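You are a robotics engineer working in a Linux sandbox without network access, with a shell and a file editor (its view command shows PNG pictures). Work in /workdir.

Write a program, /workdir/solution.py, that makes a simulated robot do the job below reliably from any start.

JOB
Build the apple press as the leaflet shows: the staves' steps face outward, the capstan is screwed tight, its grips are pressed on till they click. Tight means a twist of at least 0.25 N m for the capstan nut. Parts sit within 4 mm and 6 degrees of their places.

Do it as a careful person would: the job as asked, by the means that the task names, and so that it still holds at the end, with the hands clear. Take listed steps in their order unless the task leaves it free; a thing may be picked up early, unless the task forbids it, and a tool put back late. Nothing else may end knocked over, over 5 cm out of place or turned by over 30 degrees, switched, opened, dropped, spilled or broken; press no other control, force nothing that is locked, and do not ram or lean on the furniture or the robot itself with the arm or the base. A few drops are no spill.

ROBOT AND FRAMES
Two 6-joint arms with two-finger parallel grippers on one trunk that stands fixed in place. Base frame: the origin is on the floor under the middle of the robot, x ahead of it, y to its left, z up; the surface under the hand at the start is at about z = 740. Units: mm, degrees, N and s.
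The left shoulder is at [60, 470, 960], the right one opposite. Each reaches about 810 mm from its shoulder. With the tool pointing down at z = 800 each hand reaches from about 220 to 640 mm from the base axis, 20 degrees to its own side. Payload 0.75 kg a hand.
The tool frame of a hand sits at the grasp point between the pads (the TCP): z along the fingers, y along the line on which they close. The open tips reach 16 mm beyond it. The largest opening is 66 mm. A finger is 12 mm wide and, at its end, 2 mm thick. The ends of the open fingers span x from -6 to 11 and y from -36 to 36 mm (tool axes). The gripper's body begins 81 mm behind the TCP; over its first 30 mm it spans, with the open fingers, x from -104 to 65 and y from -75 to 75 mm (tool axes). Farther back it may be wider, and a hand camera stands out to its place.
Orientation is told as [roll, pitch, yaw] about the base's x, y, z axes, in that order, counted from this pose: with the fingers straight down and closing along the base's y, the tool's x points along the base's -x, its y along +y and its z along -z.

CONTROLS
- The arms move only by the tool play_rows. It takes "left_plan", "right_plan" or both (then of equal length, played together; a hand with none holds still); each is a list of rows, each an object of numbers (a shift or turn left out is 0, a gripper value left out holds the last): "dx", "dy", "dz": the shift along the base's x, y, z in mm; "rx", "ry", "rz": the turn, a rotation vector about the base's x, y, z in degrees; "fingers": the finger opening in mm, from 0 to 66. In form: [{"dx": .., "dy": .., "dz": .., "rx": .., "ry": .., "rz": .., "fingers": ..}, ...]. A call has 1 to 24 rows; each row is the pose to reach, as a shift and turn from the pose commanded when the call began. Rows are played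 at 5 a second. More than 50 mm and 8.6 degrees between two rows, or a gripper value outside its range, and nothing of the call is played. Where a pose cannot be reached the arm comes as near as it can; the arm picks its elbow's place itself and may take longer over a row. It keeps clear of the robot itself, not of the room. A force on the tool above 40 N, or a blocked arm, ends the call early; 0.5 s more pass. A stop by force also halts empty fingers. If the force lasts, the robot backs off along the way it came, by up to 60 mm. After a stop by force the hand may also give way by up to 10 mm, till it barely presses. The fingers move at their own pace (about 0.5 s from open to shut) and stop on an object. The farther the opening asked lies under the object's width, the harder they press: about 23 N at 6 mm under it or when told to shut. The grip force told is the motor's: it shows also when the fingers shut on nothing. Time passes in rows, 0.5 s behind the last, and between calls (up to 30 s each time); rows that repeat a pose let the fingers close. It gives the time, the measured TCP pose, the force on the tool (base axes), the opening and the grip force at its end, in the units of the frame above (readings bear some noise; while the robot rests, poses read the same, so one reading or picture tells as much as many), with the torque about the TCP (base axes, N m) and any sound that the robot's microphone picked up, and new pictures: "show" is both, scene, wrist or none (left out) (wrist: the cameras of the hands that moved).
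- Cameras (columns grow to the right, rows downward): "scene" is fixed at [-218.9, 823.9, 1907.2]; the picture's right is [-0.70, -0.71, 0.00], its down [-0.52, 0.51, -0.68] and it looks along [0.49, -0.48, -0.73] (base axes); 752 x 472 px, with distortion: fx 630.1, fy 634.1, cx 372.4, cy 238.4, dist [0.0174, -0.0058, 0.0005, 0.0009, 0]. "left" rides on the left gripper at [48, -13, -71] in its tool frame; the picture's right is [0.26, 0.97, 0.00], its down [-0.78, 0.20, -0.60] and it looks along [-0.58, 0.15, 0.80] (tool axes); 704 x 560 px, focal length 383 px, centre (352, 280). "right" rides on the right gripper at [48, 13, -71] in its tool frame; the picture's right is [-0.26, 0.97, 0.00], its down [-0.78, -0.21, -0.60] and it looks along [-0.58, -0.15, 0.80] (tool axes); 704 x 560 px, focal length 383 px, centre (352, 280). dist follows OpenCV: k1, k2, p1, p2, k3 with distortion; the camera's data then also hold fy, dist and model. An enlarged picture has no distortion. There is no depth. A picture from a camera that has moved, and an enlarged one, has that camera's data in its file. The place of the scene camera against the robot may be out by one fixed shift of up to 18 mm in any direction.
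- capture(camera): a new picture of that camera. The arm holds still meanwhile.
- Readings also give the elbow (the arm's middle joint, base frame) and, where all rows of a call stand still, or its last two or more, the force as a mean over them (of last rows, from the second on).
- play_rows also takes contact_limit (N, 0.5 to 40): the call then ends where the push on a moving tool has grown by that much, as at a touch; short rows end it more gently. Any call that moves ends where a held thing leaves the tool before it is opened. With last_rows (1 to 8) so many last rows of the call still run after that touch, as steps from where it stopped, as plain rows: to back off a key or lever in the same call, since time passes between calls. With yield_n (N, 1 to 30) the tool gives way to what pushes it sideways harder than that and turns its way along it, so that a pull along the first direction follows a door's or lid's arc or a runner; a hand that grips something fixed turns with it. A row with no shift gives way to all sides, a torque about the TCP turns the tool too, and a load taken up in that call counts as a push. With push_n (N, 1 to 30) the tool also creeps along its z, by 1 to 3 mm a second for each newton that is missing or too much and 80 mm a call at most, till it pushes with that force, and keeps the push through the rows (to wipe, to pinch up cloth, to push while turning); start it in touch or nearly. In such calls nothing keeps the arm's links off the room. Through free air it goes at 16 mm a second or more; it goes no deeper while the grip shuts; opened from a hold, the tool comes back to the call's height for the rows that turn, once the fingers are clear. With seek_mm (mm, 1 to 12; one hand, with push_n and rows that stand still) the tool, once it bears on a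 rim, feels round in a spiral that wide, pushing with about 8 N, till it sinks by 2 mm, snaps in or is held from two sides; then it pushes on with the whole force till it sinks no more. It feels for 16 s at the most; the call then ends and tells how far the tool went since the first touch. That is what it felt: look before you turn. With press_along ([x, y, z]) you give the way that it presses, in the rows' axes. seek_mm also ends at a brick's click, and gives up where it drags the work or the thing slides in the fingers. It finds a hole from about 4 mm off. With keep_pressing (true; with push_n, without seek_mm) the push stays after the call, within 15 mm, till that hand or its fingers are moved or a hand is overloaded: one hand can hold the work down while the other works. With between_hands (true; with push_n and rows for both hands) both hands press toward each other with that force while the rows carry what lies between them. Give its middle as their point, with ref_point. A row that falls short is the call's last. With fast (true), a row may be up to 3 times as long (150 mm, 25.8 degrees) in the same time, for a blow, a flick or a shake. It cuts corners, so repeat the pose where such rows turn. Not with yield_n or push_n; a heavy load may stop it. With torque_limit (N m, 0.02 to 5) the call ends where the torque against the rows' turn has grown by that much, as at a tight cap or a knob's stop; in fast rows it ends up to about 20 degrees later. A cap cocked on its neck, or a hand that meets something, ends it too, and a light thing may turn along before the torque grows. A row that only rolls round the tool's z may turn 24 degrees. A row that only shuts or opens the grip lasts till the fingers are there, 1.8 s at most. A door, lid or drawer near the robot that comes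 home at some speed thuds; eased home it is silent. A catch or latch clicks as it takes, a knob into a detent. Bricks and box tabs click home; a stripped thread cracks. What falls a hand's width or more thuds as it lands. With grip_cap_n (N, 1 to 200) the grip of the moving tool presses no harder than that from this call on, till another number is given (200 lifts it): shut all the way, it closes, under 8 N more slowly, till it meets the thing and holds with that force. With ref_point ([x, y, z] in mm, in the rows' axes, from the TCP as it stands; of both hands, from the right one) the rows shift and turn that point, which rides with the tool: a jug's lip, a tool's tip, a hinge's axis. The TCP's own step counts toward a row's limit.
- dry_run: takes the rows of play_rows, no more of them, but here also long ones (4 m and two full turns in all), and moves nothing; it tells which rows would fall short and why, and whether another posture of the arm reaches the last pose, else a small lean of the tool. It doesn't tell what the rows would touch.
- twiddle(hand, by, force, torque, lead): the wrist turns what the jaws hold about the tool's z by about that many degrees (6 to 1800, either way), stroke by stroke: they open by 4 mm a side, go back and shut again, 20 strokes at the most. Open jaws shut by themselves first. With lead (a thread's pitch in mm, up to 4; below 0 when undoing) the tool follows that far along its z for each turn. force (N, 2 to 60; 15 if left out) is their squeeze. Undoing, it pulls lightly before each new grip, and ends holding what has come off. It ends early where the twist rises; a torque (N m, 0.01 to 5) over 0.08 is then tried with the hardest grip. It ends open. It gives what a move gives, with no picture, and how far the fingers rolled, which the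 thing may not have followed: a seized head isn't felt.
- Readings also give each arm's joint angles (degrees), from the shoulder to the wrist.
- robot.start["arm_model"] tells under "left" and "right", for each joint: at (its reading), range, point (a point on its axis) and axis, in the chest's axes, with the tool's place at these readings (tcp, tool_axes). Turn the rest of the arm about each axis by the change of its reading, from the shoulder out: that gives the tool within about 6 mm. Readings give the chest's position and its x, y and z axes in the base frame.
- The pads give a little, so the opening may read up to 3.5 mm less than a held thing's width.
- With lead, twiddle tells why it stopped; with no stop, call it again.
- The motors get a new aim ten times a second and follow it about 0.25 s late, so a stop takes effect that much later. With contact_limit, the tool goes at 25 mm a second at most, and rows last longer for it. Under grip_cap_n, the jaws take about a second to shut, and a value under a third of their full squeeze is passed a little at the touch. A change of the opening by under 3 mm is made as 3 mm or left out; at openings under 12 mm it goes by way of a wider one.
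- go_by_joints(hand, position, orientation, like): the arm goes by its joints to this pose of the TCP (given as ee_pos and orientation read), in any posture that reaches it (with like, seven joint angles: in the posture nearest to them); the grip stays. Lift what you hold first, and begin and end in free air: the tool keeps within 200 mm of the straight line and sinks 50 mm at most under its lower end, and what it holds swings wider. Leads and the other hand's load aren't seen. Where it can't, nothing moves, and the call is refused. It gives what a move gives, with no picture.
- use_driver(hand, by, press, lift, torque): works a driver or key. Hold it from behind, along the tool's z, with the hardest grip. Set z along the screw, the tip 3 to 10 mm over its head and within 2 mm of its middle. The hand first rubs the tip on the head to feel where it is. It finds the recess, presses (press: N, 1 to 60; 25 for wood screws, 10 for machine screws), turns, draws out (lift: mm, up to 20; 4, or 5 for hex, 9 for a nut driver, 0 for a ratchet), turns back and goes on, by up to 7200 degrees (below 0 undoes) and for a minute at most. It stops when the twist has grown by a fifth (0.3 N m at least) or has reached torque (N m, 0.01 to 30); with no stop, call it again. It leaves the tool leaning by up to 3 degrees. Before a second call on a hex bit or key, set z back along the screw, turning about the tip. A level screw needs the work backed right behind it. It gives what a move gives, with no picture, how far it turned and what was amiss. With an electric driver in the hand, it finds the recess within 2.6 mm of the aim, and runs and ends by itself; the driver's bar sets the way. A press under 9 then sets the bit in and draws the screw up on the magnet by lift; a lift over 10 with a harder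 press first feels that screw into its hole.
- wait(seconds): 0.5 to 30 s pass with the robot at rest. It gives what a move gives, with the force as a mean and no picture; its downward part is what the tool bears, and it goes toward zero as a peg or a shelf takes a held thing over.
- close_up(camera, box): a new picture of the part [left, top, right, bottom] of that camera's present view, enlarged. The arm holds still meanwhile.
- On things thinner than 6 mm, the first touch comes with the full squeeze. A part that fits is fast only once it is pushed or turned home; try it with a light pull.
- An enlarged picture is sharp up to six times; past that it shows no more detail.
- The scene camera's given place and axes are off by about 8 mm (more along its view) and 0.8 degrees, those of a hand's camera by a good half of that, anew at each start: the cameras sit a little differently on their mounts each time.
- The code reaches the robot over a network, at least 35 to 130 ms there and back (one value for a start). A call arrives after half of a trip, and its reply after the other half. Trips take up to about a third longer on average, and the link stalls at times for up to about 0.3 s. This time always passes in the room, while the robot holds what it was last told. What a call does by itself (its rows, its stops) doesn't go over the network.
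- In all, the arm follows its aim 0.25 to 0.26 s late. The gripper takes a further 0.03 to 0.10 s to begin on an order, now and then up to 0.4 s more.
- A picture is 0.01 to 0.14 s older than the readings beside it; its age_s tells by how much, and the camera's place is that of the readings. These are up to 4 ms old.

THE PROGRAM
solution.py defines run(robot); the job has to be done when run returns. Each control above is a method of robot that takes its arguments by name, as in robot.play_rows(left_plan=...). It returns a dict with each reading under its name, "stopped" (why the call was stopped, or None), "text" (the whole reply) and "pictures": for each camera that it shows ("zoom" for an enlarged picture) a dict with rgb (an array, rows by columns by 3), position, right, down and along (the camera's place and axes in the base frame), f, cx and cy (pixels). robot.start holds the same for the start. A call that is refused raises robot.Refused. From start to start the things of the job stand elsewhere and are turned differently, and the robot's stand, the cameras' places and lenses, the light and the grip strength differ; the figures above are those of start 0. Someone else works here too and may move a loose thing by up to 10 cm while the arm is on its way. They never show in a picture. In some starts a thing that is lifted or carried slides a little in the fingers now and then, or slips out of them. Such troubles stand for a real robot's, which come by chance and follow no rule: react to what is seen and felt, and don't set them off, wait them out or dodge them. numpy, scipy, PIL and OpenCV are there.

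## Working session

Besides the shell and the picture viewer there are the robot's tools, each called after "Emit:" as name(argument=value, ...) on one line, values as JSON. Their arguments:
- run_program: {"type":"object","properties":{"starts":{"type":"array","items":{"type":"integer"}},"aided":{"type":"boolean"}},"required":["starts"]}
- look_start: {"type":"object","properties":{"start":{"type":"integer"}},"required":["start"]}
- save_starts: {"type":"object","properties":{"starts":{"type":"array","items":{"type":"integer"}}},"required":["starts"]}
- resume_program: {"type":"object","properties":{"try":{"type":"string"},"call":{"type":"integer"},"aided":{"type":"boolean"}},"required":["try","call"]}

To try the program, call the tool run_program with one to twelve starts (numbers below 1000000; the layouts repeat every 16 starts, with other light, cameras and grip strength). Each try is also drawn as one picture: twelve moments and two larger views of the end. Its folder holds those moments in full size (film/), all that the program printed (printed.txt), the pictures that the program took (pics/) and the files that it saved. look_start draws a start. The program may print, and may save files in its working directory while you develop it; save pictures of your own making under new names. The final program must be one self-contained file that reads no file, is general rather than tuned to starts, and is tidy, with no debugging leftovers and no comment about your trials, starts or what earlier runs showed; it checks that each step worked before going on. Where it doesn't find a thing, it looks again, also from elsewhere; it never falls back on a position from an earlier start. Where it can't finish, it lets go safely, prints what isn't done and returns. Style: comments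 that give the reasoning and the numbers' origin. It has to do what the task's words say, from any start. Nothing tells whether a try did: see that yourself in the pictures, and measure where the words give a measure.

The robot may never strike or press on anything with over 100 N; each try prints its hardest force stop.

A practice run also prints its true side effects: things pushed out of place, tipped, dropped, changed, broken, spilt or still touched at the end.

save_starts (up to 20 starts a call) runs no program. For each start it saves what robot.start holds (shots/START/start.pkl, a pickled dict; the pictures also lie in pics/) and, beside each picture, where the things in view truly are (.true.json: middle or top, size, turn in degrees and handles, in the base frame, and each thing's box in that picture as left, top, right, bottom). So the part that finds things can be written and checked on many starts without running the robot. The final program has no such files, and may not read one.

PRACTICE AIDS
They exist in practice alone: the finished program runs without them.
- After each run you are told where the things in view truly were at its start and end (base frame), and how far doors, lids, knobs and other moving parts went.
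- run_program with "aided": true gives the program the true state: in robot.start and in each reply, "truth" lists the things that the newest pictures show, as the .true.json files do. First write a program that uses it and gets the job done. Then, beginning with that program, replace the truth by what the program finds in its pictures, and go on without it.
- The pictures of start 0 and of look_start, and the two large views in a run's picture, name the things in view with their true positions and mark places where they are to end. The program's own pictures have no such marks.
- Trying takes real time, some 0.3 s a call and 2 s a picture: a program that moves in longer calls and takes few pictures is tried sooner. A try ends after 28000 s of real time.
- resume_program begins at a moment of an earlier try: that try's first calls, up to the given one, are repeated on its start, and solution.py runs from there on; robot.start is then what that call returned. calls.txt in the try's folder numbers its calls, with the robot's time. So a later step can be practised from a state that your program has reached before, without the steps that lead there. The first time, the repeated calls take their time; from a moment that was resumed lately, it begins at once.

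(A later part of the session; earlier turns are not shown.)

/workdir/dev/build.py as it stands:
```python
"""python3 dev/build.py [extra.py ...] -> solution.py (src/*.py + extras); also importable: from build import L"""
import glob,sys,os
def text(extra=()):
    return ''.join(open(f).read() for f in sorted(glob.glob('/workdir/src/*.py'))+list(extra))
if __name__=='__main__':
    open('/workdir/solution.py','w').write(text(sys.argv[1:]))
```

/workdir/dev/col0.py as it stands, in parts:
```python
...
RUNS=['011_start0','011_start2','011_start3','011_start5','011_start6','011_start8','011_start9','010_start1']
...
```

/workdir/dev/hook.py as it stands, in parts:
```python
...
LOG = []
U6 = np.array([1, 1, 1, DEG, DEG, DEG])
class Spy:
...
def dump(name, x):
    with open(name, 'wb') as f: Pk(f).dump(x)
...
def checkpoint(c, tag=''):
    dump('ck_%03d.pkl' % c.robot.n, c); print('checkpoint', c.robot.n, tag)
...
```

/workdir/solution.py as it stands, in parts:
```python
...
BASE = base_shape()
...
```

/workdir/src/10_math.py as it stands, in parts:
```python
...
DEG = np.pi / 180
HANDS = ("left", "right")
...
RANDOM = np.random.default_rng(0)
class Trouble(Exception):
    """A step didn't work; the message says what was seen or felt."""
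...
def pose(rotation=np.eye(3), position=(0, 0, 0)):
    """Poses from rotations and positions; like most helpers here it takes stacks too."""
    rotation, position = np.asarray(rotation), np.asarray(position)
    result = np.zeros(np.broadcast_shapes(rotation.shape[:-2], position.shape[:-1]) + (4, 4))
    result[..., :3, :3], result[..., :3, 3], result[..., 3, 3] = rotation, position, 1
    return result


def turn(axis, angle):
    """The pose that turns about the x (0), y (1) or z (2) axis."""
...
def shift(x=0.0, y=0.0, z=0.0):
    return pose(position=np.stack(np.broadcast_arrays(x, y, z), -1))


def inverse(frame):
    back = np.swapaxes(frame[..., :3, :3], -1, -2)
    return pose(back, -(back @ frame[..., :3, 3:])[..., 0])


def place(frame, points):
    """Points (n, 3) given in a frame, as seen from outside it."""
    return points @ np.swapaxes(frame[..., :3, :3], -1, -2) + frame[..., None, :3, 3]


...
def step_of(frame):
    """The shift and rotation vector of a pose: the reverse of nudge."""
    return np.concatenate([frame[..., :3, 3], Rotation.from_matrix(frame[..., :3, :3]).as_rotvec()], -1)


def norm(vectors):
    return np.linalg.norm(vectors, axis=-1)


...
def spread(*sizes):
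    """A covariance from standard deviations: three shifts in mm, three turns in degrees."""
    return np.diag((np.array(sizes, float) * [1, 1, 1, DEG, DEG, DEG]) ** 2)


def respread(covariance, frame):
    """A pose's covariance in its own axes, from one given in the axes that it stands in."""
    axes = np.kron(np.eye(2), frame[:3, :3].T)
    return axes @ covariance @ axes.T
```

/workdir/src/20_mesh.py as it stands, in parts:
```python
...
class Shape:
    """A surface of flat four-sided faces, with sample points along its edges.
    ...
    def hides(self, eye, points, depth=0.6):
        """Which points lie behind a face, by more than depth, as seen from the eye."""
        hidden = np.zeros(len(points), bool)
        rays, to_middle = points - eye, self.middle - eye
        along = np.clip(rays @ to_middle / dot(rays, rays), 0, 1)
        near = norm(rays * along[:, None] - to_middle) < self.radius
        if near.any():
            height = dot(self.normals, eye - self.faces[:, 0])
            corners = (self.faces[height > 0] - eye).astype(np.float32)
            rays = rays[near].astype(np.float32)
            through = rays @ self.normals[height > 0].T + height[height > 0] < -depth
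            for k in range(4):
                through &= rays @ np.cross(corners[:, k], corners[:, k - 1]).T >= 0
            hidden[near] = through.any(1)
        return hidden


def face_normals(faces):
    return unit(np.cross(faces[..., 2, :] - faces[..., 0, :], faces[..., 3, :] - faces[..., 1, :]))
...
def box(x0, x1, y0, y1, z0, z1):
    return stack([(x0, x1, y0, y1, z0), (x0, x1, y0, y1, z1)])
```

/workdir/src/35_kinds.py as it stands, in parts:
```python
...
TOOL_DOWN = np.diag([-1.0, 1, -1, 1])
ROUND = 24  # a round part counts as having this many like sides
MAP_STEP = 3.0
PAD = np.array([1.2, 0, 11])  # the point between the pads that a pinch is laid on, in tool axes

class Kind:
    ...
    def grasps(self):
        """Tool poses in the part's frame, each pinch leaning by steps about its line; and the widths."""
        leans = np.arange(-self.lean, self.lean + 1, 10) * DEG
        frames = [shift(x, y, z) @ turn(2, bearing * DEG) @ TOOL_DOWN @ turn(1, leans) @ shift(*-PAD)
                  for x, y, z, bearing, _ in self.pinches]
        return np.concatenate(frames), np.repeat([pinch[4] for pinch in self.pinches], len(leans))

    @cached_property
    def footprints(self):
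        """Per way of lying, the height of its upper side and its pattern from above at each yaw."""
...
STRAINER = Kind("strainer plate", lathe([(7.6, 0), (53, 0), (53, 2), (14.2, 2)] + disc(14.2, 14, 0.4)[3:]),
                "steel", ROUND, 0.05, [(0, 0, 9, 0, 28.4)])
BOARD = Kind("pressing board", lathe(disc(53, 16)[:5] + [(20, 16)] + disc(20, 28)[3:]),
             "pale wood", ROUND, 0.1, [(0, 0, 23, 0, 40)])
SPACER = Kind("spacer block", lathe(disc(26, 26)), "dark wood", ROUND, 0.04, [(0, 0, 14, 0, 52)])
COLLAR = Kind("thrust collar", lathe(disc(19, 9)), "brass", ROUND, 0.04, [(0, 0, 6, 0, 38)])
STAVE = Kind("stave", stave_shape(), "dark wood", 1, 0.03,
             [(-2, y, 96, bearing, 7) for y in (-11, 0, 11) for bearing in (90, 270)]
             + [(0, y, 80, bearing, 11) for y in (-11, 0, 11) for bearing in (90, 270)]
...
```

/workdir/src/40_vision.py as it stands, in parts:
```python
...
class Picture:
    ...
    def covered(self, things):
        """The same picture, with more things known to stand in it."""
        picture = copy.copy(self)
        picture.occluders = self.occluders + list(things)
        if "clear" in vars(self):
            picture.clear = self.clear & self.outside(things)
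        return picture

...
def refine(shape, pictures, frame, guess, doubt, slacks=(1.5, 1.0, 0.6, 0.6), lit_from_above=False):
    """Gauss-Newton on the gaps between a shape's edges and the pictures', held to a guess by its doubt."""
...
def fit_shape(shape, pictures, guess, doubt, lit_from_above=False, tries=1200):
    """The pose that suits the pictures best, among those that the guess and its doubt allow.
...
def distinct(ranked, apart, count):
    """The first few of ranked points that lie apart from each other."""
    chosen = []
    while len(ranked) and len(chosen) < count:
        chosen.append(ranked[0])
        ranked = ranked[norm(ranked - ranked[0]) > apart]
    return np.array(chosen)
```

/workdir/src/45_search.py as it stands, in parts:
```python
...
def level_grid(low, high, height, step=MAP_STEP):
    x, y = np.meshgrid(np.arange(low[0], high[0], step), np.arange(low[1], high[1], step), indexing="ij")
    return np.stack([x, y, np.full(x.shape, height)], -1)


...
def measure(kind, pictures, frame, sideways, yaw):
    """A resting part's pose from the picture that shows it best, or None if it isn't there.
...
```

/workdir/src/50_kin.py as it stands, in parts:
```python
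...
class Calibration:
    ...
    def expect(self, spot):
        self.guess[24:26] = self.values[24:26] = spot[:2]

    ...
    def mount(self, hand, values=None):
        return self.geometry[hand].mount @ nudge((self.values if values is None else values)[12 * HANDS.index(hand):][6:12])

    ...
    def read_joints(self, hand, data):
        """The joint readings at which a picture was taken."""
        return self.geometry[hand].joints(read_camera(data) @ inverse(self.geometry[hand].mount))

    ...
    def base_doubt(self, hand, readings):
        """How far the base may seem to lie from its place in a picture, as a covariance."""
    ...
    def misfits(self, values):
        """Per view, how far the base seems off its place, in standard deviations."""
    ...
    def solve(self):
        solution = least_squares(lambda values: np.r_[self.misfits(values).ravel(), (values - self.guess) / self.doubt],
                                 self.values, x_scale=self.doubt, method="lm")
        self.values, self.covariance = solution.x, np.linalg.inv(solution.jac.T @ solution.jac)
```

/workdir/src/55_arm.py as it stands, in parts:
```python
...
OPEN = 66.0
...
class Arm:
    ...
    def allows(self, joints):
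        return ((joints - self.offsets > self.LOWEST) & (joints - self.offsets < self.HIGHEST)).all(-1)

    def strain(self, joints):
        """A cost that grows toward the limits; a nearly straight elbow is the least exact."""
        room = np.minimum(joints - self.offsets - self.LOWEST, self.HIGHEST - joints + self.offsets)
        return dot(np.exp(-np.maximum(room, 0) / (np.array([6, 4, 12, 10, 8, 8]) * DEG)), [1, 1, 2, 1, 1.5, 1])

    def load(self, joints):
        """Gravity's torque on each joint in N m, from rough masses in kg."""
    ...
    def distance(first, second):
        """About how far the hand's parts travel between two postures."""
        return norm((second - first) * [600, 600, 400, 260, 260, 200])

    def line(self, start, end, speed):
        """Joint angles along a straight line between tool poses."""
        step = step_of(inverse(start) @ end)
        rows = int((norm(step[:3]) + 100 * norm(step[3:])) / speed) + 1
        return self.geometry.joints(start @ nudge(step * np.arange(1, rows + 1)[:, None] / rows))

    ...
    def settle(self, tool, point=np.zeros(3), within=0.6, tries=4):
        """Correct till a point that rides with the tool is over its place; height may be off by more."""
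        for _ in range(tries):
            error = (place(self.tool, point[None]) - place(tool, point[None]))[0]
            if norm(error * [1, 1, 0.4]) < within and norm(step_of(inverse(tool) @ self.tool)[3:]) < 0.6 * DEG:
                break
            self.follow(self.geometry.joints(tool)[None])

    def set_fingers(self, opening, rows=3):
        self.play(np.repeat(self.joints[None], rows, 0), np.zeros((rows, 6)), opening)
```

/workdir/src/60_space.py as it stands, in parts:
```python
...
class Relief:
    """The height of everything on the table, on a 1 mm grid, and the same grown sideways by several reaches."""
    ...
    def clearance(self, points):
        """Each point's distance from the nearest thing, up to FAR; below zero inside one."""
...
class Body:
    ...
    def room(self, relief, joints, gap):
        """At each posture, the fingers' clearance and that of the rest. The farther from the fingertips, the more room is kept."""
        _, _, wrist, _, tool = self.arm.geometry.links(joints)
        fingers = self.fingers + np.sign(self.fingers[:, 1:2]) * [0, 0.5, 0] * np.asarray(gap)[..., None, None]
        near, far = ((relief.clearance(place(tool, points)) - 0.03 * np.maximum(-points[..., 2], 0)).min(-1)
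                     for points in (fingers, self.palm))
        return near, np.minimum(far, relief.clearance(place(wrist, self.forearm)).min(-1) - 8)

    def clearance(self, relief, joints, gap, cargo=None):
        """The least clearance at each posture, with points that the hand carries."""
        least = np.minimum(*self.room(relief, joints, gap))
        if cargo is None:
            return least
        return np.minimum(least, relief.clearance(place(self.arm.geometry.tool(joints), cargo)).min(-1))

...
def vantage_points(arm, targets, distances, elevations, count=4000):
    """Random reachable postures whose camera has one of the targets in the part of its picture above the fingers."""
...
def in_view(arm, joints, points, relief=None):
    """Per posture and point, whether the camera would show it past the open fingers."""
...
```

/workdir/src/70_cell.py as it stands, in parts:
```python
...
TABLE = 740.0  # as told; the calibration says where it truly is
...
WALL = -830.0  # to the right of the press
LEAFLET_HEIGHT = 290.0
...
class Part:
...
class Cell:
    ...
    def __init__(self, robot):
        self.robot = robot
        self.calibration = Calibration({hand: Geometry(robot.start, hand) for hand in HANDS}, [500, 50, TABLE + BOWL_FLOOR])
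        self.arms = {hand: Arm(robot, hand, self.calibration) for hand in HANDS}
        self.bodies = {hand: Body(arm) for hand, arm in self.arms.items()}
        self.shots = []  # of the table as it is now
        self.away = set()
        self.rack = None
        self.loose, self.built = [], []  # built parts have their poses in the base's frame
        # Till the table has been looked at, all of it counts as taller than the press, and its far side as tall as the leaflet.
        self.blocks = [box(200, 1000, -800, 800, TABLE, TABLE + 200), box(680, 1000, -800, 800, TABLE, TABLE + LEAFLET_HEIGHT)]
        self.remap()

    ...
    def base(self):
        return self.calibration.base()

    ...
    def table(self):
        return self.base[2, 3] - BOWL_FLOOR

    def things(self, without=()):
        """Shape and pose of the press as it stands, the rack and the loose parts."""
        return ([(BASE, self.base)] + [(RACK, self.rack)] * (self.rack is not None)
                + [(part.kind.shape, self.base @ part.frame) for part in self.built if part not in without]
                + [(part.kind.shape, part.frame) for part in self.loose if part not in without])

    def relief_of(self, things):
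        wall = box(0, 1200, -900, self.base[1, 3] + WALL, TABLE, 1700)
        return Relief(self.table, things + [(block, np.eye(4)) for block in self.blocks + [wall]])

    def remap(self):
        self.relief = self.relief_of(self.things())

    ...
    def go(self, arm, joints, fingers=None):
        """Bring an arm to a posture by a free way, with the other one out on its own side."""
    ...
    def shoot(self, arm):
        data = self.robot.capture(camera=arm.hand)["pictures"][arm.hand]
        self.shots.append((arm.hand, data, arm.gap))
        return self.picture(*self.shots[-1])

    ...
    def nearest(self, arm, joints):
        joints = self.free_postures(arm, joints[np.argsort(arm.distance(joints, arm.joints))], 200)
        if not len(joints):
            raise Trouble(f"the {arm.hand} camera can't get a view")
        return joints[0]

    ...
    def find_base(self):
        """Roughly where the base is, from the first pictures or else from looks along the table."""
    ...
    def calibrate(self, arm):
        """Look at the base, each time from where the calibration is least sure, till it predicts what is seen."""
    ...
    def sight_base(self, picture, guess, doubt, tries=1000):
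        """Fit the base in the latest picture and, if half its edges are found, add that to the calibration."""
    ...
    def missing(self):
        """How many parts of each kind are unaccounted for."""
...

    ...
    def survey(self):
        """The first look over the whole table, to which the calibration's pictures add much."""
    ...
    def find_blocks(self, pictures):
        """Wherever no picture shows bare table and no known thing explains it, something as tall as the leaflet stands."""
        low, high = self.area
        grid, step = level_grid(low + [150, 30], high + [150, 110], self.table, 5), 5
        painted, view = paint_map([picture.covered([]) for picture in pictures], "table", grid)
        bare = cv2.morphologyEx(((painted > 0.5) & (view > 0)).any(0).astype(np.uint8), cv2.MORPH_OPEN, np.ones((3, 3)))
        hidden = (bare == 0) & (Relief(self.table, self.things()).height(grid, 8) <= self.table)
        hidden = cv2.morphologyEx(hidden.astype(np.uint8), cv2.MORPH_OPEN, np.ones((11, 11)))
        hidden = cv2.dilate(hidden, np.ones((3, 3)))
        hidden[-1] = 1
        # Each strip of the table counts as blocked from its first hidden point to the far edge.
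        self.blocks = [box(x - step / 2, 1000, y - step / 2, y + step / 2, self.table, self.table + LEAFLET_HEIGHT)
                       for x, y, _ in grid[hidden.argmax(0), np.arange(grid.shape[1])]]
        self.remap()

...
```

View /workdir/tmp/m.png

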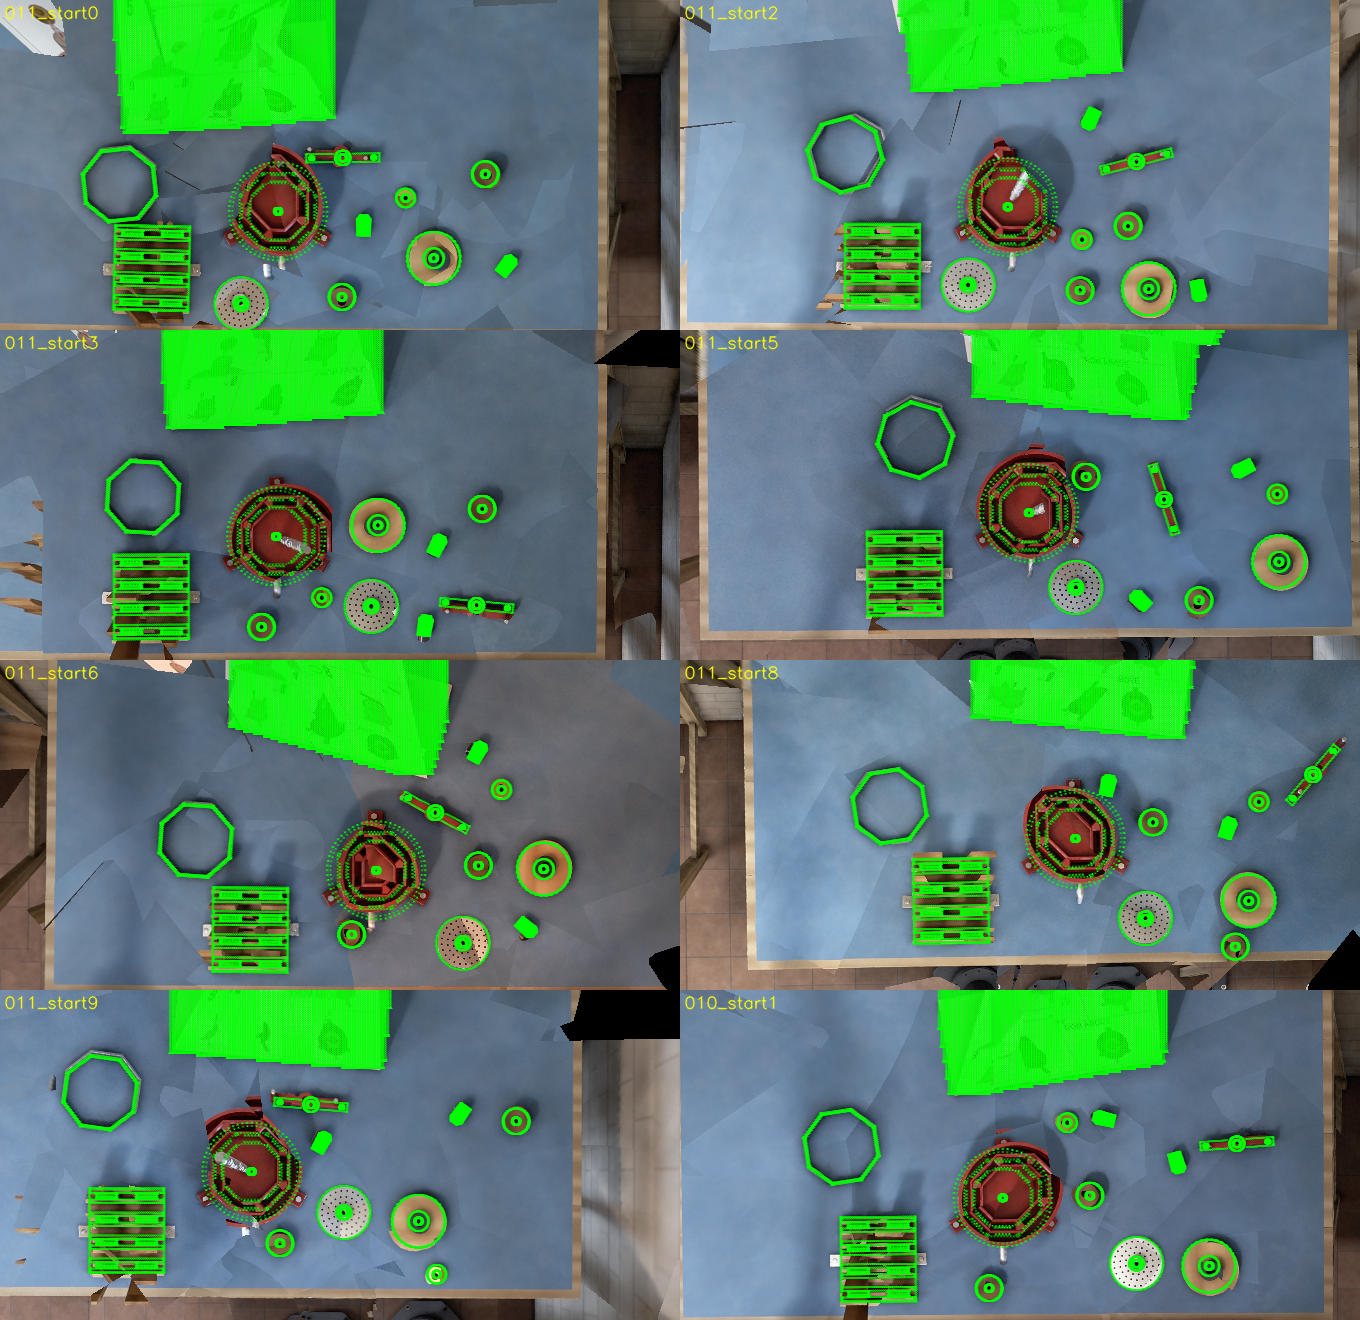

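```bash
cd /workdir; python3 - <<'E'
s=open('src/20_mesh.py').read()
s+='''

def roofs(x0, x1, y0, y1, z):
    """Level rectangles, as many as the arguments hold, to stand for blocks in a height map."""
    x0, x1, y0, y1, z = np.broadcast_arrays(*np.atleast_1d(x0, x1, y0, y1, z))
    return Shape(np.array([(x0, y0, z), (x1, y0, z), (x1, y1, z), (x0, y1, z)], float).transpose(2, 0, 1), np.zeros((0, 4, 3)))
'''
open('src/20_mesh.py','w').write(s)
s=open('src/70_cell.py').read()
s=s.replace("self.blocks = [box(200, 1000, -800, 800, TABLE, TABLE + 200), box(680, 1000, -800, 800, TABLE, TABLE + LEAFLET_HEIGHT)]","self.blocks = roofs([200, 680], 1000, -800, 800, [TABLE + 200, TABLE + LEAFLET_HEIGHT])")
s=s.replace('''        wall = box(0, 1200, -900, self.base[1, 3] + WALL, TABLE, 1700)
        return Relief(self.table, things + [(block, np.eye(4)) for block in self.blocks + [wall]])''','''        wall = roofs(0, 1200, -1200, self.base[1, 3] + WALL, 1700)
        return Relief(self.table, things + [(self.blocks + wall, np.eye(4))])''')
s=s.replace('''        self.blocks = [box(x - step / 2, 1000, y - step / 2, y + step / 2, self.table, self.table + LEAFLET_HEIGHT)
                       for x, y, _ in grid[hidden.argmax(0), np.arange(grid.shape[1])]]
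''','''        x, y, _ = grid[hidden.argmax(0), np.arange(grid.shape[1])].T
        self.blocks = roofs(x - 2.5, 1000, y - 2.5, y + 2.5, self.table + LEAFLET_HEIGHT)
''').replace("grid, step = level_grid(low + [150, 30], high + [150, 110], self.table, 5), 5","grid = level_grid([self.base[0, 3] + 120, low[1] + 30], high + [150, 110], self.table, 5)")
open('src/70_cell.py','w').write(s)
E
cat > src/80_handling.py <<'E'


# ---------------------------------------------------------------- taking and setting down

class Grasp:
    """A plan to move a part: who takes it, how, and which of the goal's like poses it is brought to."""

    def __init__(self, cost, arm, part, in_hand, width, goal):
        self.cost, self.arm, self.part, self.in_hand, self.width, self.goal = cost, arm, part, in_hand, width, goal


def taking_gap(width):
    return np.minimum(width + 16, OPEN)


def leaving_gap(width):
    return np.minimum(width + 8, OPEN)


class Handling(Cell):
    """Moves parts. All last approaches are vertical, so that the height map need only be asked at their lowest pose."""

    def pose_costs(self, arm, tools, gaps, rise, relief):
        """How awkward it is to come down on each tool pose from a height; infinite if it can't be done."""
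        low, high = arm.geometry.joints(tools), arm.geometry.joints(shift(z=rise) @ tools)
        possible = (arm.allows(low) & arm.allows(high) & (arm.distance(low, high) < 150 + 3 * rise)
                    & (abs(tools[..., 2, 1]) < 0.2) & (tools[..., 2, 2] < 0.3))
        costs = np.full(possible.shape, np.inf)
        if possible.any():
            low, high = low[possible], high[possible]
            fingers, rest = np.min([self.bodies[arm.hand].room(relief, low, np.broadcast_to(gap, possible.shape)[possible])
                                    for gap in gaps], 0)
            costs[possible] = np.where((fingers > 0.5) & (rest > 2), 3 * np.exp(-fingers / 2.5) + 4 * np.exp(-rest / 5)
                                       + np.maximum(arm.strain(low), arm.strain(high)) + 0.5 * (1 + tools[possible][:, 2, 2]), np.inf)
        return costs

    def take_costs(self, arm, part):
        """Per like pose of the part and per grasp."""
        grasps, widths = part.kind.grasps
        return self.pose_costs(arm, part.frame @ part.kind.likes[:, None] @ grasps, [taking_gap(widths)], 50, self.relief)

    def leave_costs(self, arm, kind, frame, rise, relief):
        grasps, widths = kind.grasps
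        return self.pose_costs(arm, frame @ kind.likes[:, None] @ grasps, [widths, leaving_gap(widths)], rise, relief)

    @staticmethod
    def best_grasp(arm, part, take, goal, leave):
        total = take.min(0) + leave.min(0)
        grasp, kind = total.argmin(), part.kind
        held = kind.likes[take[:, grasp].argmin()] @ kind.grasps[0][grasp]
        like = kind.likes[leave[:, grasp].argmin()] @ inverse(kind.likes[take[:, grasp].argmin()])
        return Grasp(total[grasp], arm, part, inverse(held), kind.grasps[1][grasp], goal @ like)

    def direct_plan(self, parts, goal, rise):
        plans = []
        for arm in self.arms.values():
            leave = self.leave_costs(arm, parts[0].kind, goal, rise, self.relief)
            plans += [self.best_grasp(arm, part, self.take_costs(arm, part), goal, leave) for part in parts]
        return min(plans, key=lambda plan: plan.cost)

    def look_at(self, arm, kind, frame, tool):
        """A picture of a part from a pose a little behind and above a tool pose, where the arm errs as it will there."""
        back, up, side = RANDOM.uniform([0, 15, -25], [100, 90, 25], (150, 3)).T
        joints = arm.geometry.joints(shift(z=up) @ tool @ shift(0, side, -back))
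        joints = joints[arm.allows(joints)]
        joints = joints[self.bodies[arm.hand].clearance(self.relief, joints, OPEN) > 10]
        if not len(joints):
            joints = self.nearest(arm, vantage_points(arm, frame[:3, 3], (180, 320), (45, 90)))[None]
        upper = place(frame, kind.points[kind.normals @ frame[2, :3] > -0.1])
        seen = in_view(arm, joints, upper[::len(upper) // 60 + 1], self.relief).mean(1)
        away = norm(arm.geometry.tool(joints)[:, :3, 3] - tool[:3, 3])
        self.go(arm, joints[np.argmax(seen - away / 600 - 0.1 * arm.strain(joints))], OPEN)
        return self.shoot(arm)

    def take(self, plan):
        arm, part = plan.arm, plan.part
        picture = self.look_at(arm, part.kind, part.frame, part.frame @ inverse(plan.in_hand))
        frame = measure(part.kind, [picture.covered(self.things([part]))], part.frame, 3, 3)
        if frame is None:
            raise Trouble(f"the {part.kind.name} isn't where it was")
        print("   seen", step_of(inverse(part.frame) @ frame) / U6)
        part.frame = frame
        self.remap()
        tool = frame @ inverse(plan.in_hand)
        self.go(arm, arm.geometry.joints(shift(z=30) @ tool), taking_gap(plan.width))
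        arm.slide(shift(z=8) @ tool)
        arm.settle(shift(z=8) @ tool, PAD, 1.2)
        arm.slide(tool, 3)
        arm.settle(tool, PAD, 1.0, 2)
        print("   at", (inverse(tool) @ arm.tool)[:3, 3], (arm.tool - tool)[:3, 3])
        in_hand = inverse(arm.tool) @ frame
        arm.set_fingers(0, 5)
        print("   gap", arm.gap, plan.width, arm.reply[arm.hand + "_grasp_force"])
        if not -4 < arm.gap - plan.width < 2.5:
            raise Trouble(f"the fingers closed to {arm.gap:.0f} mm on the {part.kind.name}")
        self.loose.remove(part)
        self.remap()
        arm.held = Part(part.kind, shift(y=(plan.in_hand - in_hand)[1, 3]) @ in_hand)
        arm.slide(shift(z=35) @ arm.tool, 6, free=False)

    def check_hold(self, arm):
        """Measure how the part sits in the fingers; the base behind it adds to the calibration."""
        picture, held = self.shoot(arm), arm.held
        tool = picture.frame @ inverse(self.calibration.mount(arm.hand))
        # The pads fix the part along their line; it may shift between them and swing about that line.
        for slide, swing in ((1.5, 2.5), (5, 12)):
            lever = np.eye(6)
            lever[:3, 3:] = np.cross(np.eye(3), held.frame[:3, 3] - PAD).T
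            doubt = respread(lever @ spread(slide, 0.6, slide, 1.5, swing, 1.5) @ lever.T, held.frame)
            fit = fit_shape(held.kind.shape, [picture.covered(self.things())], tool @ held.frame, doubt)
            print("   hold %.2f %d" % (fit.share, fit.count), step_of(inverse(tool) @ fit.frame @ inverse(held.frame)) / U6, np.sqrt(np.diag(fit.covariance)) / U6)
            if fit.share > 0.5:
                held.frame = inverse(tool) @ fit.frame
                break
        else:
            raise Trouble(f"the {held.kind.name} can't be made out in the fingers")
        around = [(held.kind.shape, fit.frame)] + self.things()[1:]
        before = inverse(self.base) @ arm.tool
        ok = self.sight_base(picture.covered(around), self.base, self.calibration.base_doubt(arm.hand, arm.readings))
        print("   base", ok, (inverse(self.base) @ arm.tool - before)[:3, 3])

    def insert(self, arm, seat, entry, width, rest=1.0):
        """Lower the held part to its seat, given in the base's frame; entry is the height over it at which it first engages."""
        def tool_at(rise, offset=(0, 0)):
            return shift(*offset, rise) @ self.base @ seat @ inverse(arm.held.frame)

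        def height():
            return (arm.tool @ arm.held.frame - self.base @ seat)[2, 3]

        self.go(arm, arm.geometry.joints(tool_at(entry + 18)))
        for offset in ((0, 0), (0, 0), (1.8, 0), (-1.8, 0), (0, 1.8), (0, -1.8)):
            self.check_hold(arm)
            arm.slide(tool_at(entry + 4, offset), 4)
            arm.settle(tool_at(entry + 4, offset), arm.held.frame[:3, 3])
            print("   over", (arm.tool @ arm.held.frame - self.base @ seat)[:3, 3], entry)
            arm.slide(tool_at(max(entry - 9, rest), offset), 2, free=False)
            print("   in", (arm.tool @ arm.held.frame - self.base @ seat)[:3, 3])
            if height() < entry - 4:
                break
            arm.slide(tool_at(entry + 14), 4, free=False)
        else:
            raise Trouble(f"the {arm.held.kind.name} doesn't go in")
        arm.slide(tool_at(rest), 5, free=False)
        print("   down", (arm.tool @ arm.held.frame - self.base @ seat)[:3, 3])
        arm.set_fingers(leaving_gap(width), 4)
        self.built.append(Part(arm.held.kind, seat))
        arm.held = None
        self.remap()
        arm.slide(shift(z=entry + 18) @ arm.tool, 8, free=False)
E
cat >> dev/hook.py <<'E'
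def truth(c, name=None):
    for t in c.robot.last.get('truth', []):
        if name is None or t['name'] == name: print('   TRUE', t['name'], t['centre'], t['yaw'], t['tilt'])
E
cat > dev/m3.py <<'E'
def run(robot):
    robot = Spy(robot); c = Handling(robot)
    try:
        c.find_base()
        for h in sorted(HANDS, key=lambda h: norm(c.arms[h].geometry.shoulder - c.base[:3, 3])): c.calibrate(c.arms[h])
        c.survey(); print(len(c.shots), c.missing()); c.shots = []
        checkpoint(c)
        z = 0
        for kind, h in ((STRAINER, 14), (BOARD, 28), (SPACER, 26), (SPACER, 26), (COLLAR, 9)):
            entry = SPINDLE_TOP - z
            plan = c.direct_plan([p for p in c.loose if p.kind is kind], c.base @ shift(z=z), entry + 18)
            print(kind.name, plan.arm.hand, plan.cost, 'lean', np.arccos(-plan.in_hand[2, 2]) / DEG, 'cam up', plan.in_hand[0, 2])
            seat = inverse(c.base) @ plan.goal
            c.take(plan); c.insert(plan.arm, seat, entry, plan.width); c.shoot(plan.arm); truth(c, kind.name)
            z += h; c.shots = []; checkpoint(c)
    except Exception: traceback.print_exc(); checkpoint(c)
    dump('log.pkl', LOG)
E
python3 dev/build.py dev/hook.py dev/m3.py
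cat > dev/p0.py <<'E'
from col0 import *
def cell(r):
    c,D=load(r,Handling);c.rack,L,B=pickle.load(open(f'tmp/cell_{r}.pkl','rb'));c.loose=[Part(KINDS[n],f) for n,f in L]
    B=np.array(B);c.blocks=roofs(B[...,0].min(1),1000,B[...,1].min(1),B[...,1].max(1),c.table+290);c.remap();return c
if __name__=='__main__':
  for r in RUNS:
    c=cell(r);z=0;out=[];t=time.time()
    for kind,h in ((STRAINER,14),(BOARD,28),(SPACER,26),(SPACER,26),(COLLAR,9)):
        p=c.direct_plan([p for p in c.loose if p.kind is kind],c.base@shift(z=z),140-z)
        out.append('%s %.1f %+.0f'%(p.arm.hand[0],p.cost,np.arcsin(p.in_hand[0,2])/DEG));c.loose.remove(p.part);c.built.append(Part(kind,shift(z=z)));c.remap();z+=h
    print(r,' | '.join(out),'%.1fs'%(time.time()-t))
E
python3 dev/p0.py
```

```text
011_start0 l inf -70 | l inf -70 | l 0.7 -10 | l inf -70 | l inf -70 0.7s
011_start2 l inf -70 | l inf -70 | l 1.1 -30 | r 1.5 -40 | l inf -70 0.6s
011_start3 l inf -70 | l inf -70 | l 0.8 -10 | l inf -70 | l 4.9 +0 0.7s
011_start5 l inf -70 | l inf -70 | r 1.4 +40 | r 2.1 -50 | l inf -70 0.5s
011_start6 l inf -70 | r 6.3 -10 | r 0.9 -30 | r 1.5 -20 | l inf -70 0.6s
011_start8 l inf -70 | l inf -70 | r 1.0 -30 | r 1.2 +30 | l inf -70 0.5s
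011_start9 l inf -70 | l inf -70 | l 1.0 -20 | l inf -70 | l inf -70 0.6s
010_start1 l inf -70 | l inf -70 | l 0.9 -30 | r 1.4 -40 | l inf -70 0.5s
```

```bash
cd /workdir; python3 - <<'E'
s=open('src/35_kinds.py').read()
s=s.replace("PAD = np.array([1.2, 0, 11])  # the point between the pads that a pinch is laid on, in tool axes","PAD = np.array([1.25, 0, 12])  # between the pads, 4 mm from their ends, in tool axes")
s=s.replace('''        """Tool poses in the part's frame, each pinch leaning by steps about its line; and the widths."""
        leans = np.arange(-self.lean, self.lean + 1, 10) * DEG
        frames = [shift(x, y, z) @ turn(2, bearing * DEG) @ TOOL_DOWN @ turn(1, leans) @ shift(*-PAD)
''','''        """Tool poses in the part's frame, each pinch leaning by steps about its line; and the widths.

        A leaning finger bites with its lower corner, so that it reaches about 5 mm under the pinch at any lean.
        """
        leans = np.arange(-self.lean, self.lean + 1, 10) * DEG
        corner = shift(3 * np.clip(leans / (20 * DEG), -1, 1))
        frames = [shift(x, y, z) @ turn(2, bearing * DEG) @ TOOL_DOWN @ turn(1, leans) @ corner @ shift(*-PAD)
''')
s=s.replace("[(0, 0, 9, 0, 28.4)]","[(0, 0, 9.5, 0, 28.4)]").replace("[(0, 0, 23, 0, 40)]","[(0, 0, 23.5, 0, 40)]").replace("[(0, 0, 6, 0, 38)]","[(0, 0, 7.3, 0, 38)]").replace("(-2, y, 96, bearing","(-2, y, 96.5, bearing")
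open('src/35_kinds.py','w').write(s)
s=open('src/80_handling.py').read()
a=s.index('    def direct_plan');b=s.index('    def look_at')
s=s[:a]+'''    def plan(self, parts, goal, rise):
        """The best way to bring one of these parts to the goal, or else to a spot from which it can be brought there."""
        kind, arms = parts[0].kind, self.arms.values()
        takes = {(arm, part): self.take_costs(arm, part) for arm in arms for part in parts}
        leaves = {arm: self.leave_costs(arm, kind, goal, rise, self.relief) for arm in arms}
        best = min((self.best_grasp(arm, part, take, goal, leaves[arm]) for (arm, part), take in takes.items()),
                   key=lambda plan: plan.cost)
        if best.cost > 4:
            first, part = min(takes, key=lambda key: takes[key].min())
            second = min(leaves, key=lambda arm: leaves[arm].min())
            for spot in self.free_spots(part, first, second):
                there = {arm: self.leave_costs(arm, kind, spot, 50, self.relief) for arm in (first, second)}
                relay = self.best_grasp(first, part, takes[first, part], spot, there[first])
                onward = (there[second].min(0) + leaves[second].min(0)).min()
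                # Each further grasp is a further risk. A move that leads nowhere is still better than none.
                relay.cost, relay.final = max(relay.cost, min(onward, 20)) + 2, False
                best = min(best, relay, key=lambda plan: plan.cost)
        if best.cost == np.inf:
            raise Trouble(f"no grasp brings the {kind.name} to its place")
        return best

    def free_spots(self, part, *arms):
        """Poses on clear table, in easy reach of these arms, in which a part can be laid down."""
        kind, (low, high) = part.kind, self.area
        radius = norm(place(kind.rests[0], kind.points)[:, :2]).max()
        spots = level_grid(low + radius + 15, high, self.table, 15).reshape(-1, 3)
        ring = np.linspace(0, radius + 5, 5)[:, None, None] * turn(2, np.arange(16) * np.pi / 8)[:, :3, 0]
        spots = spots[(self.relief.height(spots[:, None] + ring.reshape(-1, 3), 9) <= self.table).all(1)]
        reach = np.max([abs(norm((spots - arm.geometry.shoulder)[:, :2]) - 420) for arm in arms], 0)
        spots = distinct(spots[np.argsort(reach)], 45, 12)
        turns = 1 if kind.sides == ROUND and kind.rests[0][2, 2] > 0.9 else 4
        return [shift(*spot) @ turn(2, RANDOM.uniform(0, 2 * np.pi)) @ kind.rests[0] for spot in spots for _ in range(turns)]

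'''+s[b:]
s=s.replace("self.width, self.goal = cost, arm, part, in_hand, width, goal\n","self.width, self.goal = cost, arm, part, in_hand, width, goal\n        self.final = True\n")
s+='''
    def lay_down(self, arm, spot, width):
        """Set the held part on the table."""
        self.go(arm, arm.geometry.joints(shift(z=25) @ spot @ inverse(arm.held.frame)))
        self.check_hold(arm)
        tool = spot @ inverse(arm.held.frame)
        arm.slide(shift(z=5) @ tool, 5)
        arm.slide(shift(z=-1) @ tool, 2, free=False)
        print("   laid", (arm.tool @ arm.held.frame - spot)[:3, 3])
        arm.set_fingers(taking_gap(width), 4)
        self.loose.append(Part(arm.held.kind, spot))
        arm.held = None
        self.remap()
        arm.slide(shift(z=40) @ arm.tool, 8, free=False)

    def bring(self, kind, seat, entry):
        for _ in range(4):
            plan = self.plan([part for part in self.loose if part.kind is kind], self.base @ seat, entry + 18)
            print(kind.name, plan.arm.hand, "final" if plan.final else "relay", "%.1f" % plan.cost, 'lean %.0f' % (np.arcsin(plan.in_hand[0, 2]) / DEG))
            like = inverse(self.base) @ plan.goal
            self.take(plan)
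            if plan.final:
                self.insert(plan.arm, like, entry, plan.width)
                return plan.arm
            self.lay_down(plan.arm, plan.goal, plan.width)
'''
open('src/80_handling.py','w').write(s)
s=open('dev/m3.py').read()
a=s.index("            plan = c.direct");b=s.index("            z += h")
s=s[:a]+"            arm = c.bring(kind, shift(z=z), entry); c.shoot(arm); truth(c, kind.name)\n"+s[b:]
open('dev/m3.py','w').write(s)
s=open('dev/p0.py').read()
a=s.index("        p=c.direct_plan");b=s.index("    print(r,")
s=s[:a]+'''        o=''
        for k in range(4):
            p=c.plan([p for p in c.loose if p.kind is kind],c.base@shift(z=z),140-z);o+='%s %.1f %+.0f '%(p.arm.hand[0],p.cost,np.arcsin(p.in_hand[0,2])/DEG)
            if p.final: break
            p.part.frame=p.goal;c.remap()
        out.append(o);c.loose.remove(p.part);c.built.append(Part(kind,shift(z=z)));c.remap();z+=h
'''+s[b:]
open('dev/p0.py','w').write(s)
E
python3 dev/p0.py; python3 dev/build.py dev/hook.py dev/m3.py
```

```text
011_start0 l 2.4 -30  | l 3.2 +50  | l 0.7 -20  | r 2.7 -10 l 0.9 -20  | r 4.7 +0 l 2.3 +0  3.2s
011_start2 l 2.4 -30  | r 2.3 -40  | l 1.0 -30  | r 1.2 -40  | r 3.5 -40  0.6s
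011_start3 l 2.3 -30  | l 2.7 -40  | l 0.8 -10  | r 2.7 -10 l 0.9 -30  | l 2.4 +0  1.7s
011_start5 r 2.7 -40  | r 2.1 +50  | r 1.3 +40  | r 1.9 -50  | r 3.4 -40  0.4s
011_start6 r 2.7 -30  | r 1.9 -40  | r 0.9 -30  | r 1.5 -30  | r 3.0 -20  0.6s
011_start8 r 2.5 -30  | r 2.0 -30  | r 0.9 -30  | r 1.1 +40  | r 3.1 -30  0.5s
011_start9 l 2.4 -30  | l 3.1 -50  | l 1.0 -20  | r 2.8 -20 l 1.0 +30  | l 3.9 -40  1.5s
010_start1 r 2.8 -40  | r 2.3 +50  | l 0.9 -30  | r 1.3 -50  | r 5.3 -40  1.7s
```

Emit:
run_program(starts=[0], aided=true)

```text
start 0: the program ran to its end; ended at 583 s after 212 calls; force stops 0; side effects: none; picture: runs/013_start0/film.png
truly, at the start (base frame, mm): strainer plate middle [299.0, 220.0, 747.0], turned 135.0 degrees; pressing board middle [392.0, -161.0, 754.0], turned -76.0 degrees; spacer block middle [314.0, 22.0, 753.0], turned 87.0 degrees; spacer block middle [560.0, -266.0, 753.0], turned 31.0 degrees; thrust collar middle [512.0, -105.0, 744.0], turned 137.0 degrees; stave middle [296.0, 440.0, 798.0], turned -90.0 degrees; stave middle [296.0, 360.0, 798.0], turned -90.0 degrees; stave middle [342.0, 440.0, 798.0], turned -90.0 degrees; stave middle [342.0, 360.0, 798.0], turned -90.0 degrees; stave middle [388.0, 440.0, 798.0], turned -90.0 degrees; stave middle [388.0, 360.0, 798.0], turned -90.0 degrees; stave middle [434.0, 440.0, 798.0], turned -90.0 degrees; stave middle [434.0, 360.0, 798.0], turned -90.0 degrees; basket hoop middle [533.0, 467.0, 748.0], turned -173.0 degrees; capstan nut middle [591.0, 20.0, 757.0], turned -89.0 degrees; capstan grip middle [379.0, -309.0, 753.0], turned 144.0 degrees
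truly, at the end (base frame, mm): pressing board middle [485.0, 150.0, 820.0], turned -17.0 degrees; spacer block middle [485.0, 149.0, 847.0], turned 26.0 degrees; spacer block middle [485.0, 150.0, 873.0], turned -150.0 degrees; thrust collar middle [486.0, 149.0, 890.0], turned -135.0 degrees; stave middle [296.0, 440.0, 798.0], turned -90.0 degrees; stave middle [296.0, 360.0, 798.0], turned -90.0 degrees; stave middle [342.0, 440.0, 798.0], turned -90.0 degrees; stave middle [342.0, 360.0, 798.0], turned -90.0 degrees; stave middle [388.0, 440.0, 798.0], turned -90.0 degrees; stave middle [388.0, 360.0, 798.0], turned -90.0 degrees; stave middle [434.0, 440.0, 798.0], turned -90.0 degrees; stave middle [434.0, 360.0, 798.0], turned -90.0 degrees; basket hoop middle [533.0, 467.0, 748.0], turned -173.0 degrees; capstan nut middle [591.0, 20.0, 757.0], turned -89.0 degrees; capstan grip middle [379.0, -309.0, 753.0], turned 144.0 degrees; capstan grip middle [457.0, -21.0, 753.0], turned 179.0 degrees
09   0.83 125.1 ] 122.0
   in [  1.2    1.37 114.93]
   down [0.86 1.07 1.27]
   TRUE strainer plate [484.0, 149.0, 799.0] -17.0 0
checkpoint 86 
pressing board left final 3.2 lean -50
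   seen [-4.41  2.8  -1.01  0.19 -0.01 -0.  ]
   at [ 0.6   0.22 -0.33] [-0.29  0.61 -0.25]
   gap 38.5 40 23.1
   hold 0.80 211 [0.85 0.61 0.57 0.8  0.05 0.76] [0.12 0.1  0.06 0.12 0.12 0.92]
   base False [0. 0. 0.]
   over [ -2.67   1.67 108.26] 108.0
   in [-1.08 -0.01 97.84]
   down [-1.58  0.09  0.19]
   TRUE pressing board [485.0, 150.0, 820.0] -17.0 0
checkpoint 109 
spacer block left final 0.7 lean -20
   seen [-2.97  1.93  1.29  0.03  0.04  0.  ]
   at [ 0.09 -0.27  0.04] [-0.07 -0.27 -0.07]
   gap 50.7 52 23.2
   hold 0.85 178 [ 0.57  0.39  0.09 -0.05  0.41 -0.12] [0.22 0.12 0.15 0.3  0.23 1.29]
   base True [-0.51  0.29  0.52]
   over [ 0.22 -0.25 83.65] 80.0
   in [ 0.82  1.03 71.68]
   down [0.36 0.76 1.48]
   TRUE spacer block [485.0, 149.0, 847.0] 26.0 0
   TRUE spacer block [560.0, -266.0, 753.0] 31.0 0
checkpoint 126 
spacer block right relay 2.7 lean -10
   seen [1.14 0.09 0.08 0.1  0.23 0.  ]
   at [-0.04  0.41  1.51] [ 0.3   0.41 -1.48]
   gap 49.2 52 23.1
   hold 0.89 170 [-0.48  0.39 -0.77 -0.2  -0.19 -0.64] [0.15 0.12 0.14 0.29 0.24 1.18]
   base False [0. 0. 0.]
   laid [0.5  0.24 1.77]
spacer block left final 0.8 lean -20
   seen [ 5.29 -1.38  1.53  0.08  0.08  0.  ]
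   at [ 0.3  -0.17 -0.64] [-0.5   0.17  0.5 ]
   gap 50.3 52 23.0
   hold 0.88 173 [ 0.03 -0.18 -0.21  0.04  0.27 -0.4 ] [0.21 0.11 0.14 0.29 0.23 1.27]
   base True [-0.04  0.02  0.08]
   over [-0.46  0.35 57.71] 54.0
   in [ 0.73  0.21 45.21]
   down [-0.49  0.87  1.57]
   TRUE spacer block [485.0, 149.0, 847.0] 26.0 0
   TRUE spacer block [485.0, 151.0, 873.0] -150.0 0
checkpoint 167 
thrust collar right relay 5.0 lean 0
   seen [-0.06  0.61  0.84 -0.03  0.05  0.  ]
   at [ 0.44 -0.04  0.27] [-0.04  0.44 -0.27]
   gap 37.0 38 23.1
   hold 0.84 121 [ 0.57  0.5  -0.74  0.51 -0.93 -0.02] [0.14 0.24 0.38 0.79 0.79 1.5 ]
   base False [0. 0. 0.]
   laid [0.31 0.01 1.66]
thrust collar left final 2.7 lean -10
   seen [-0.3   3.9   1.98 -0.08  0.06  0.  ]
   at [-0.51 -0.09  0.7 ] [ 0.23 -0.59 -0.6 ]
   gap 36.3 38 22.8
   hold 0.88 119 [ 0.23 -0.26  0.38  0.44 -0.1  -0.16] [0.16 0.37 0.43 0.62 0.67 1.49]
   base True [ 0.03 -0.04 -0.01]
   over [-0.65 -0.16 30.5 ] 28.0
   in [ 0.3   0.52 18.32]
   down [ 0.45 -0.16  1.43]
   TRUE thrust collar [486.0, 149.0, 890.0] -135.0 0
checkpoint 212
```

```bash
cd /workdir; head -14 runs/013_start0/printed.txt; cat > dev/c3.py <<'E'
from col0 import *
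tot={}
for r in RUNS:
    c,D=load(r);cal=c.calibration;V=[]
    for s in c.shots:
        p=c.picture(*s);f=fit_shape(BASE,[p],c.base,spread(2,2,2,.5,.5,.5),True,500)
        if f.share>.55 and f.count>300:
            f=refine(BASE,[p],f.frame,f.frame,spread(5,5,5,3,3,3),(.8,.6,.6),True);V.append((s[0],cal.read_joints(s[0],s[1]),inverse(p.frame)@f.frame,np.linalg.inv(np.linalg.cholesky(f.covariance+spread(.15,.15,.15,.04,.04,.04)))))
    cal.expect(cal.values[24:26]);cal.doubt[26]=20;o=[]
    for sc in (.994,.997,1,1.003,1.006):
        cal.views=[(h,q,pose(T[:3,:3],T[:3,3]*sc)@shift(z=0),w) for h,q,T,w in V];cal.solve();x=(cal.misfits(cal.values)**2).sum()+(((cal.values-cal.guess)/cal.doubt)**2).sum();o.append((x,cal.values[26]));tot[sc]=tot.get(sc,0)+x
    print(r,len(V),np.array(o).T.ravel())
print(tot)
E
python3 dev/c3.py
```

```text
19 Counter()
checkpoint 62 
strainer plate left final 2.4 lean -30
   seen [-0.89  0.33  2.16  0.59  0.14  0.  ]
   at [ 0.07 -0.02 -0.54] [-0.14 -0.3   0.44]
   gap 28.5 28.4 23.3
   hold 0.72 171 [ 1.38  0.33 -0.45 -0.52 -0.46 -0.32] [0.08 0.12 0.12 0.19 0.18 1.01]
   base False [0. 0. 0.]
   over [  0.09   0.83 125.1 ] 122.0
   in [  1.2    1.37 114.93]
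   down [0.86 1.07 1.27]
   TRUE strainer plate [484.0, 149.0, 799.0] -17.0 0
checkpoint 86 
pressing board left final 3.2 lean -50
011_start0 14 [121.06 133.08 151.96 177.72 210.35 788.58 788.4  788.22 788.03 787.85]
011_start2 14 [115.05 110.58 111.6  118.11 130.11 788.34 788.34 788.33 788.33 788.32]
011_start3 14 [124.47 122.47 129.31 145.   169.53 789.57 789.45 789.32 789.2  789.07]
011_start5 14 [ 80.93  69.65  64.85  66.52  74.66 788.28 788.09 787.9  787.72 787.53]
011_start6 15 [114.91 100.63 100.5  114.5  142.64 789.01 788.88 788.76 788.64 788.51]
011_start8 15 [135.2  129.29 133.51 147.86 172.36 788.58 788.54 788.5  788.46 788.42]
011_start9 19 [126.37 125.43 128.62 135.93 147.37 789.33 789.08 788.83 788.59 788.34]
010_start1 14 [ 75.42  73.11  75.61  82.95  95.1  790.2  790.03 789.86 789.69 789.52]
{0.994: np.float64(893.4057893741632), 0.997: np.float64(864.2297622397939), 1: np.float64(895.9591956253387), 1.003: np.float64(988.5900793342546), 1.006: np.float64(1142.118378120534)}
```

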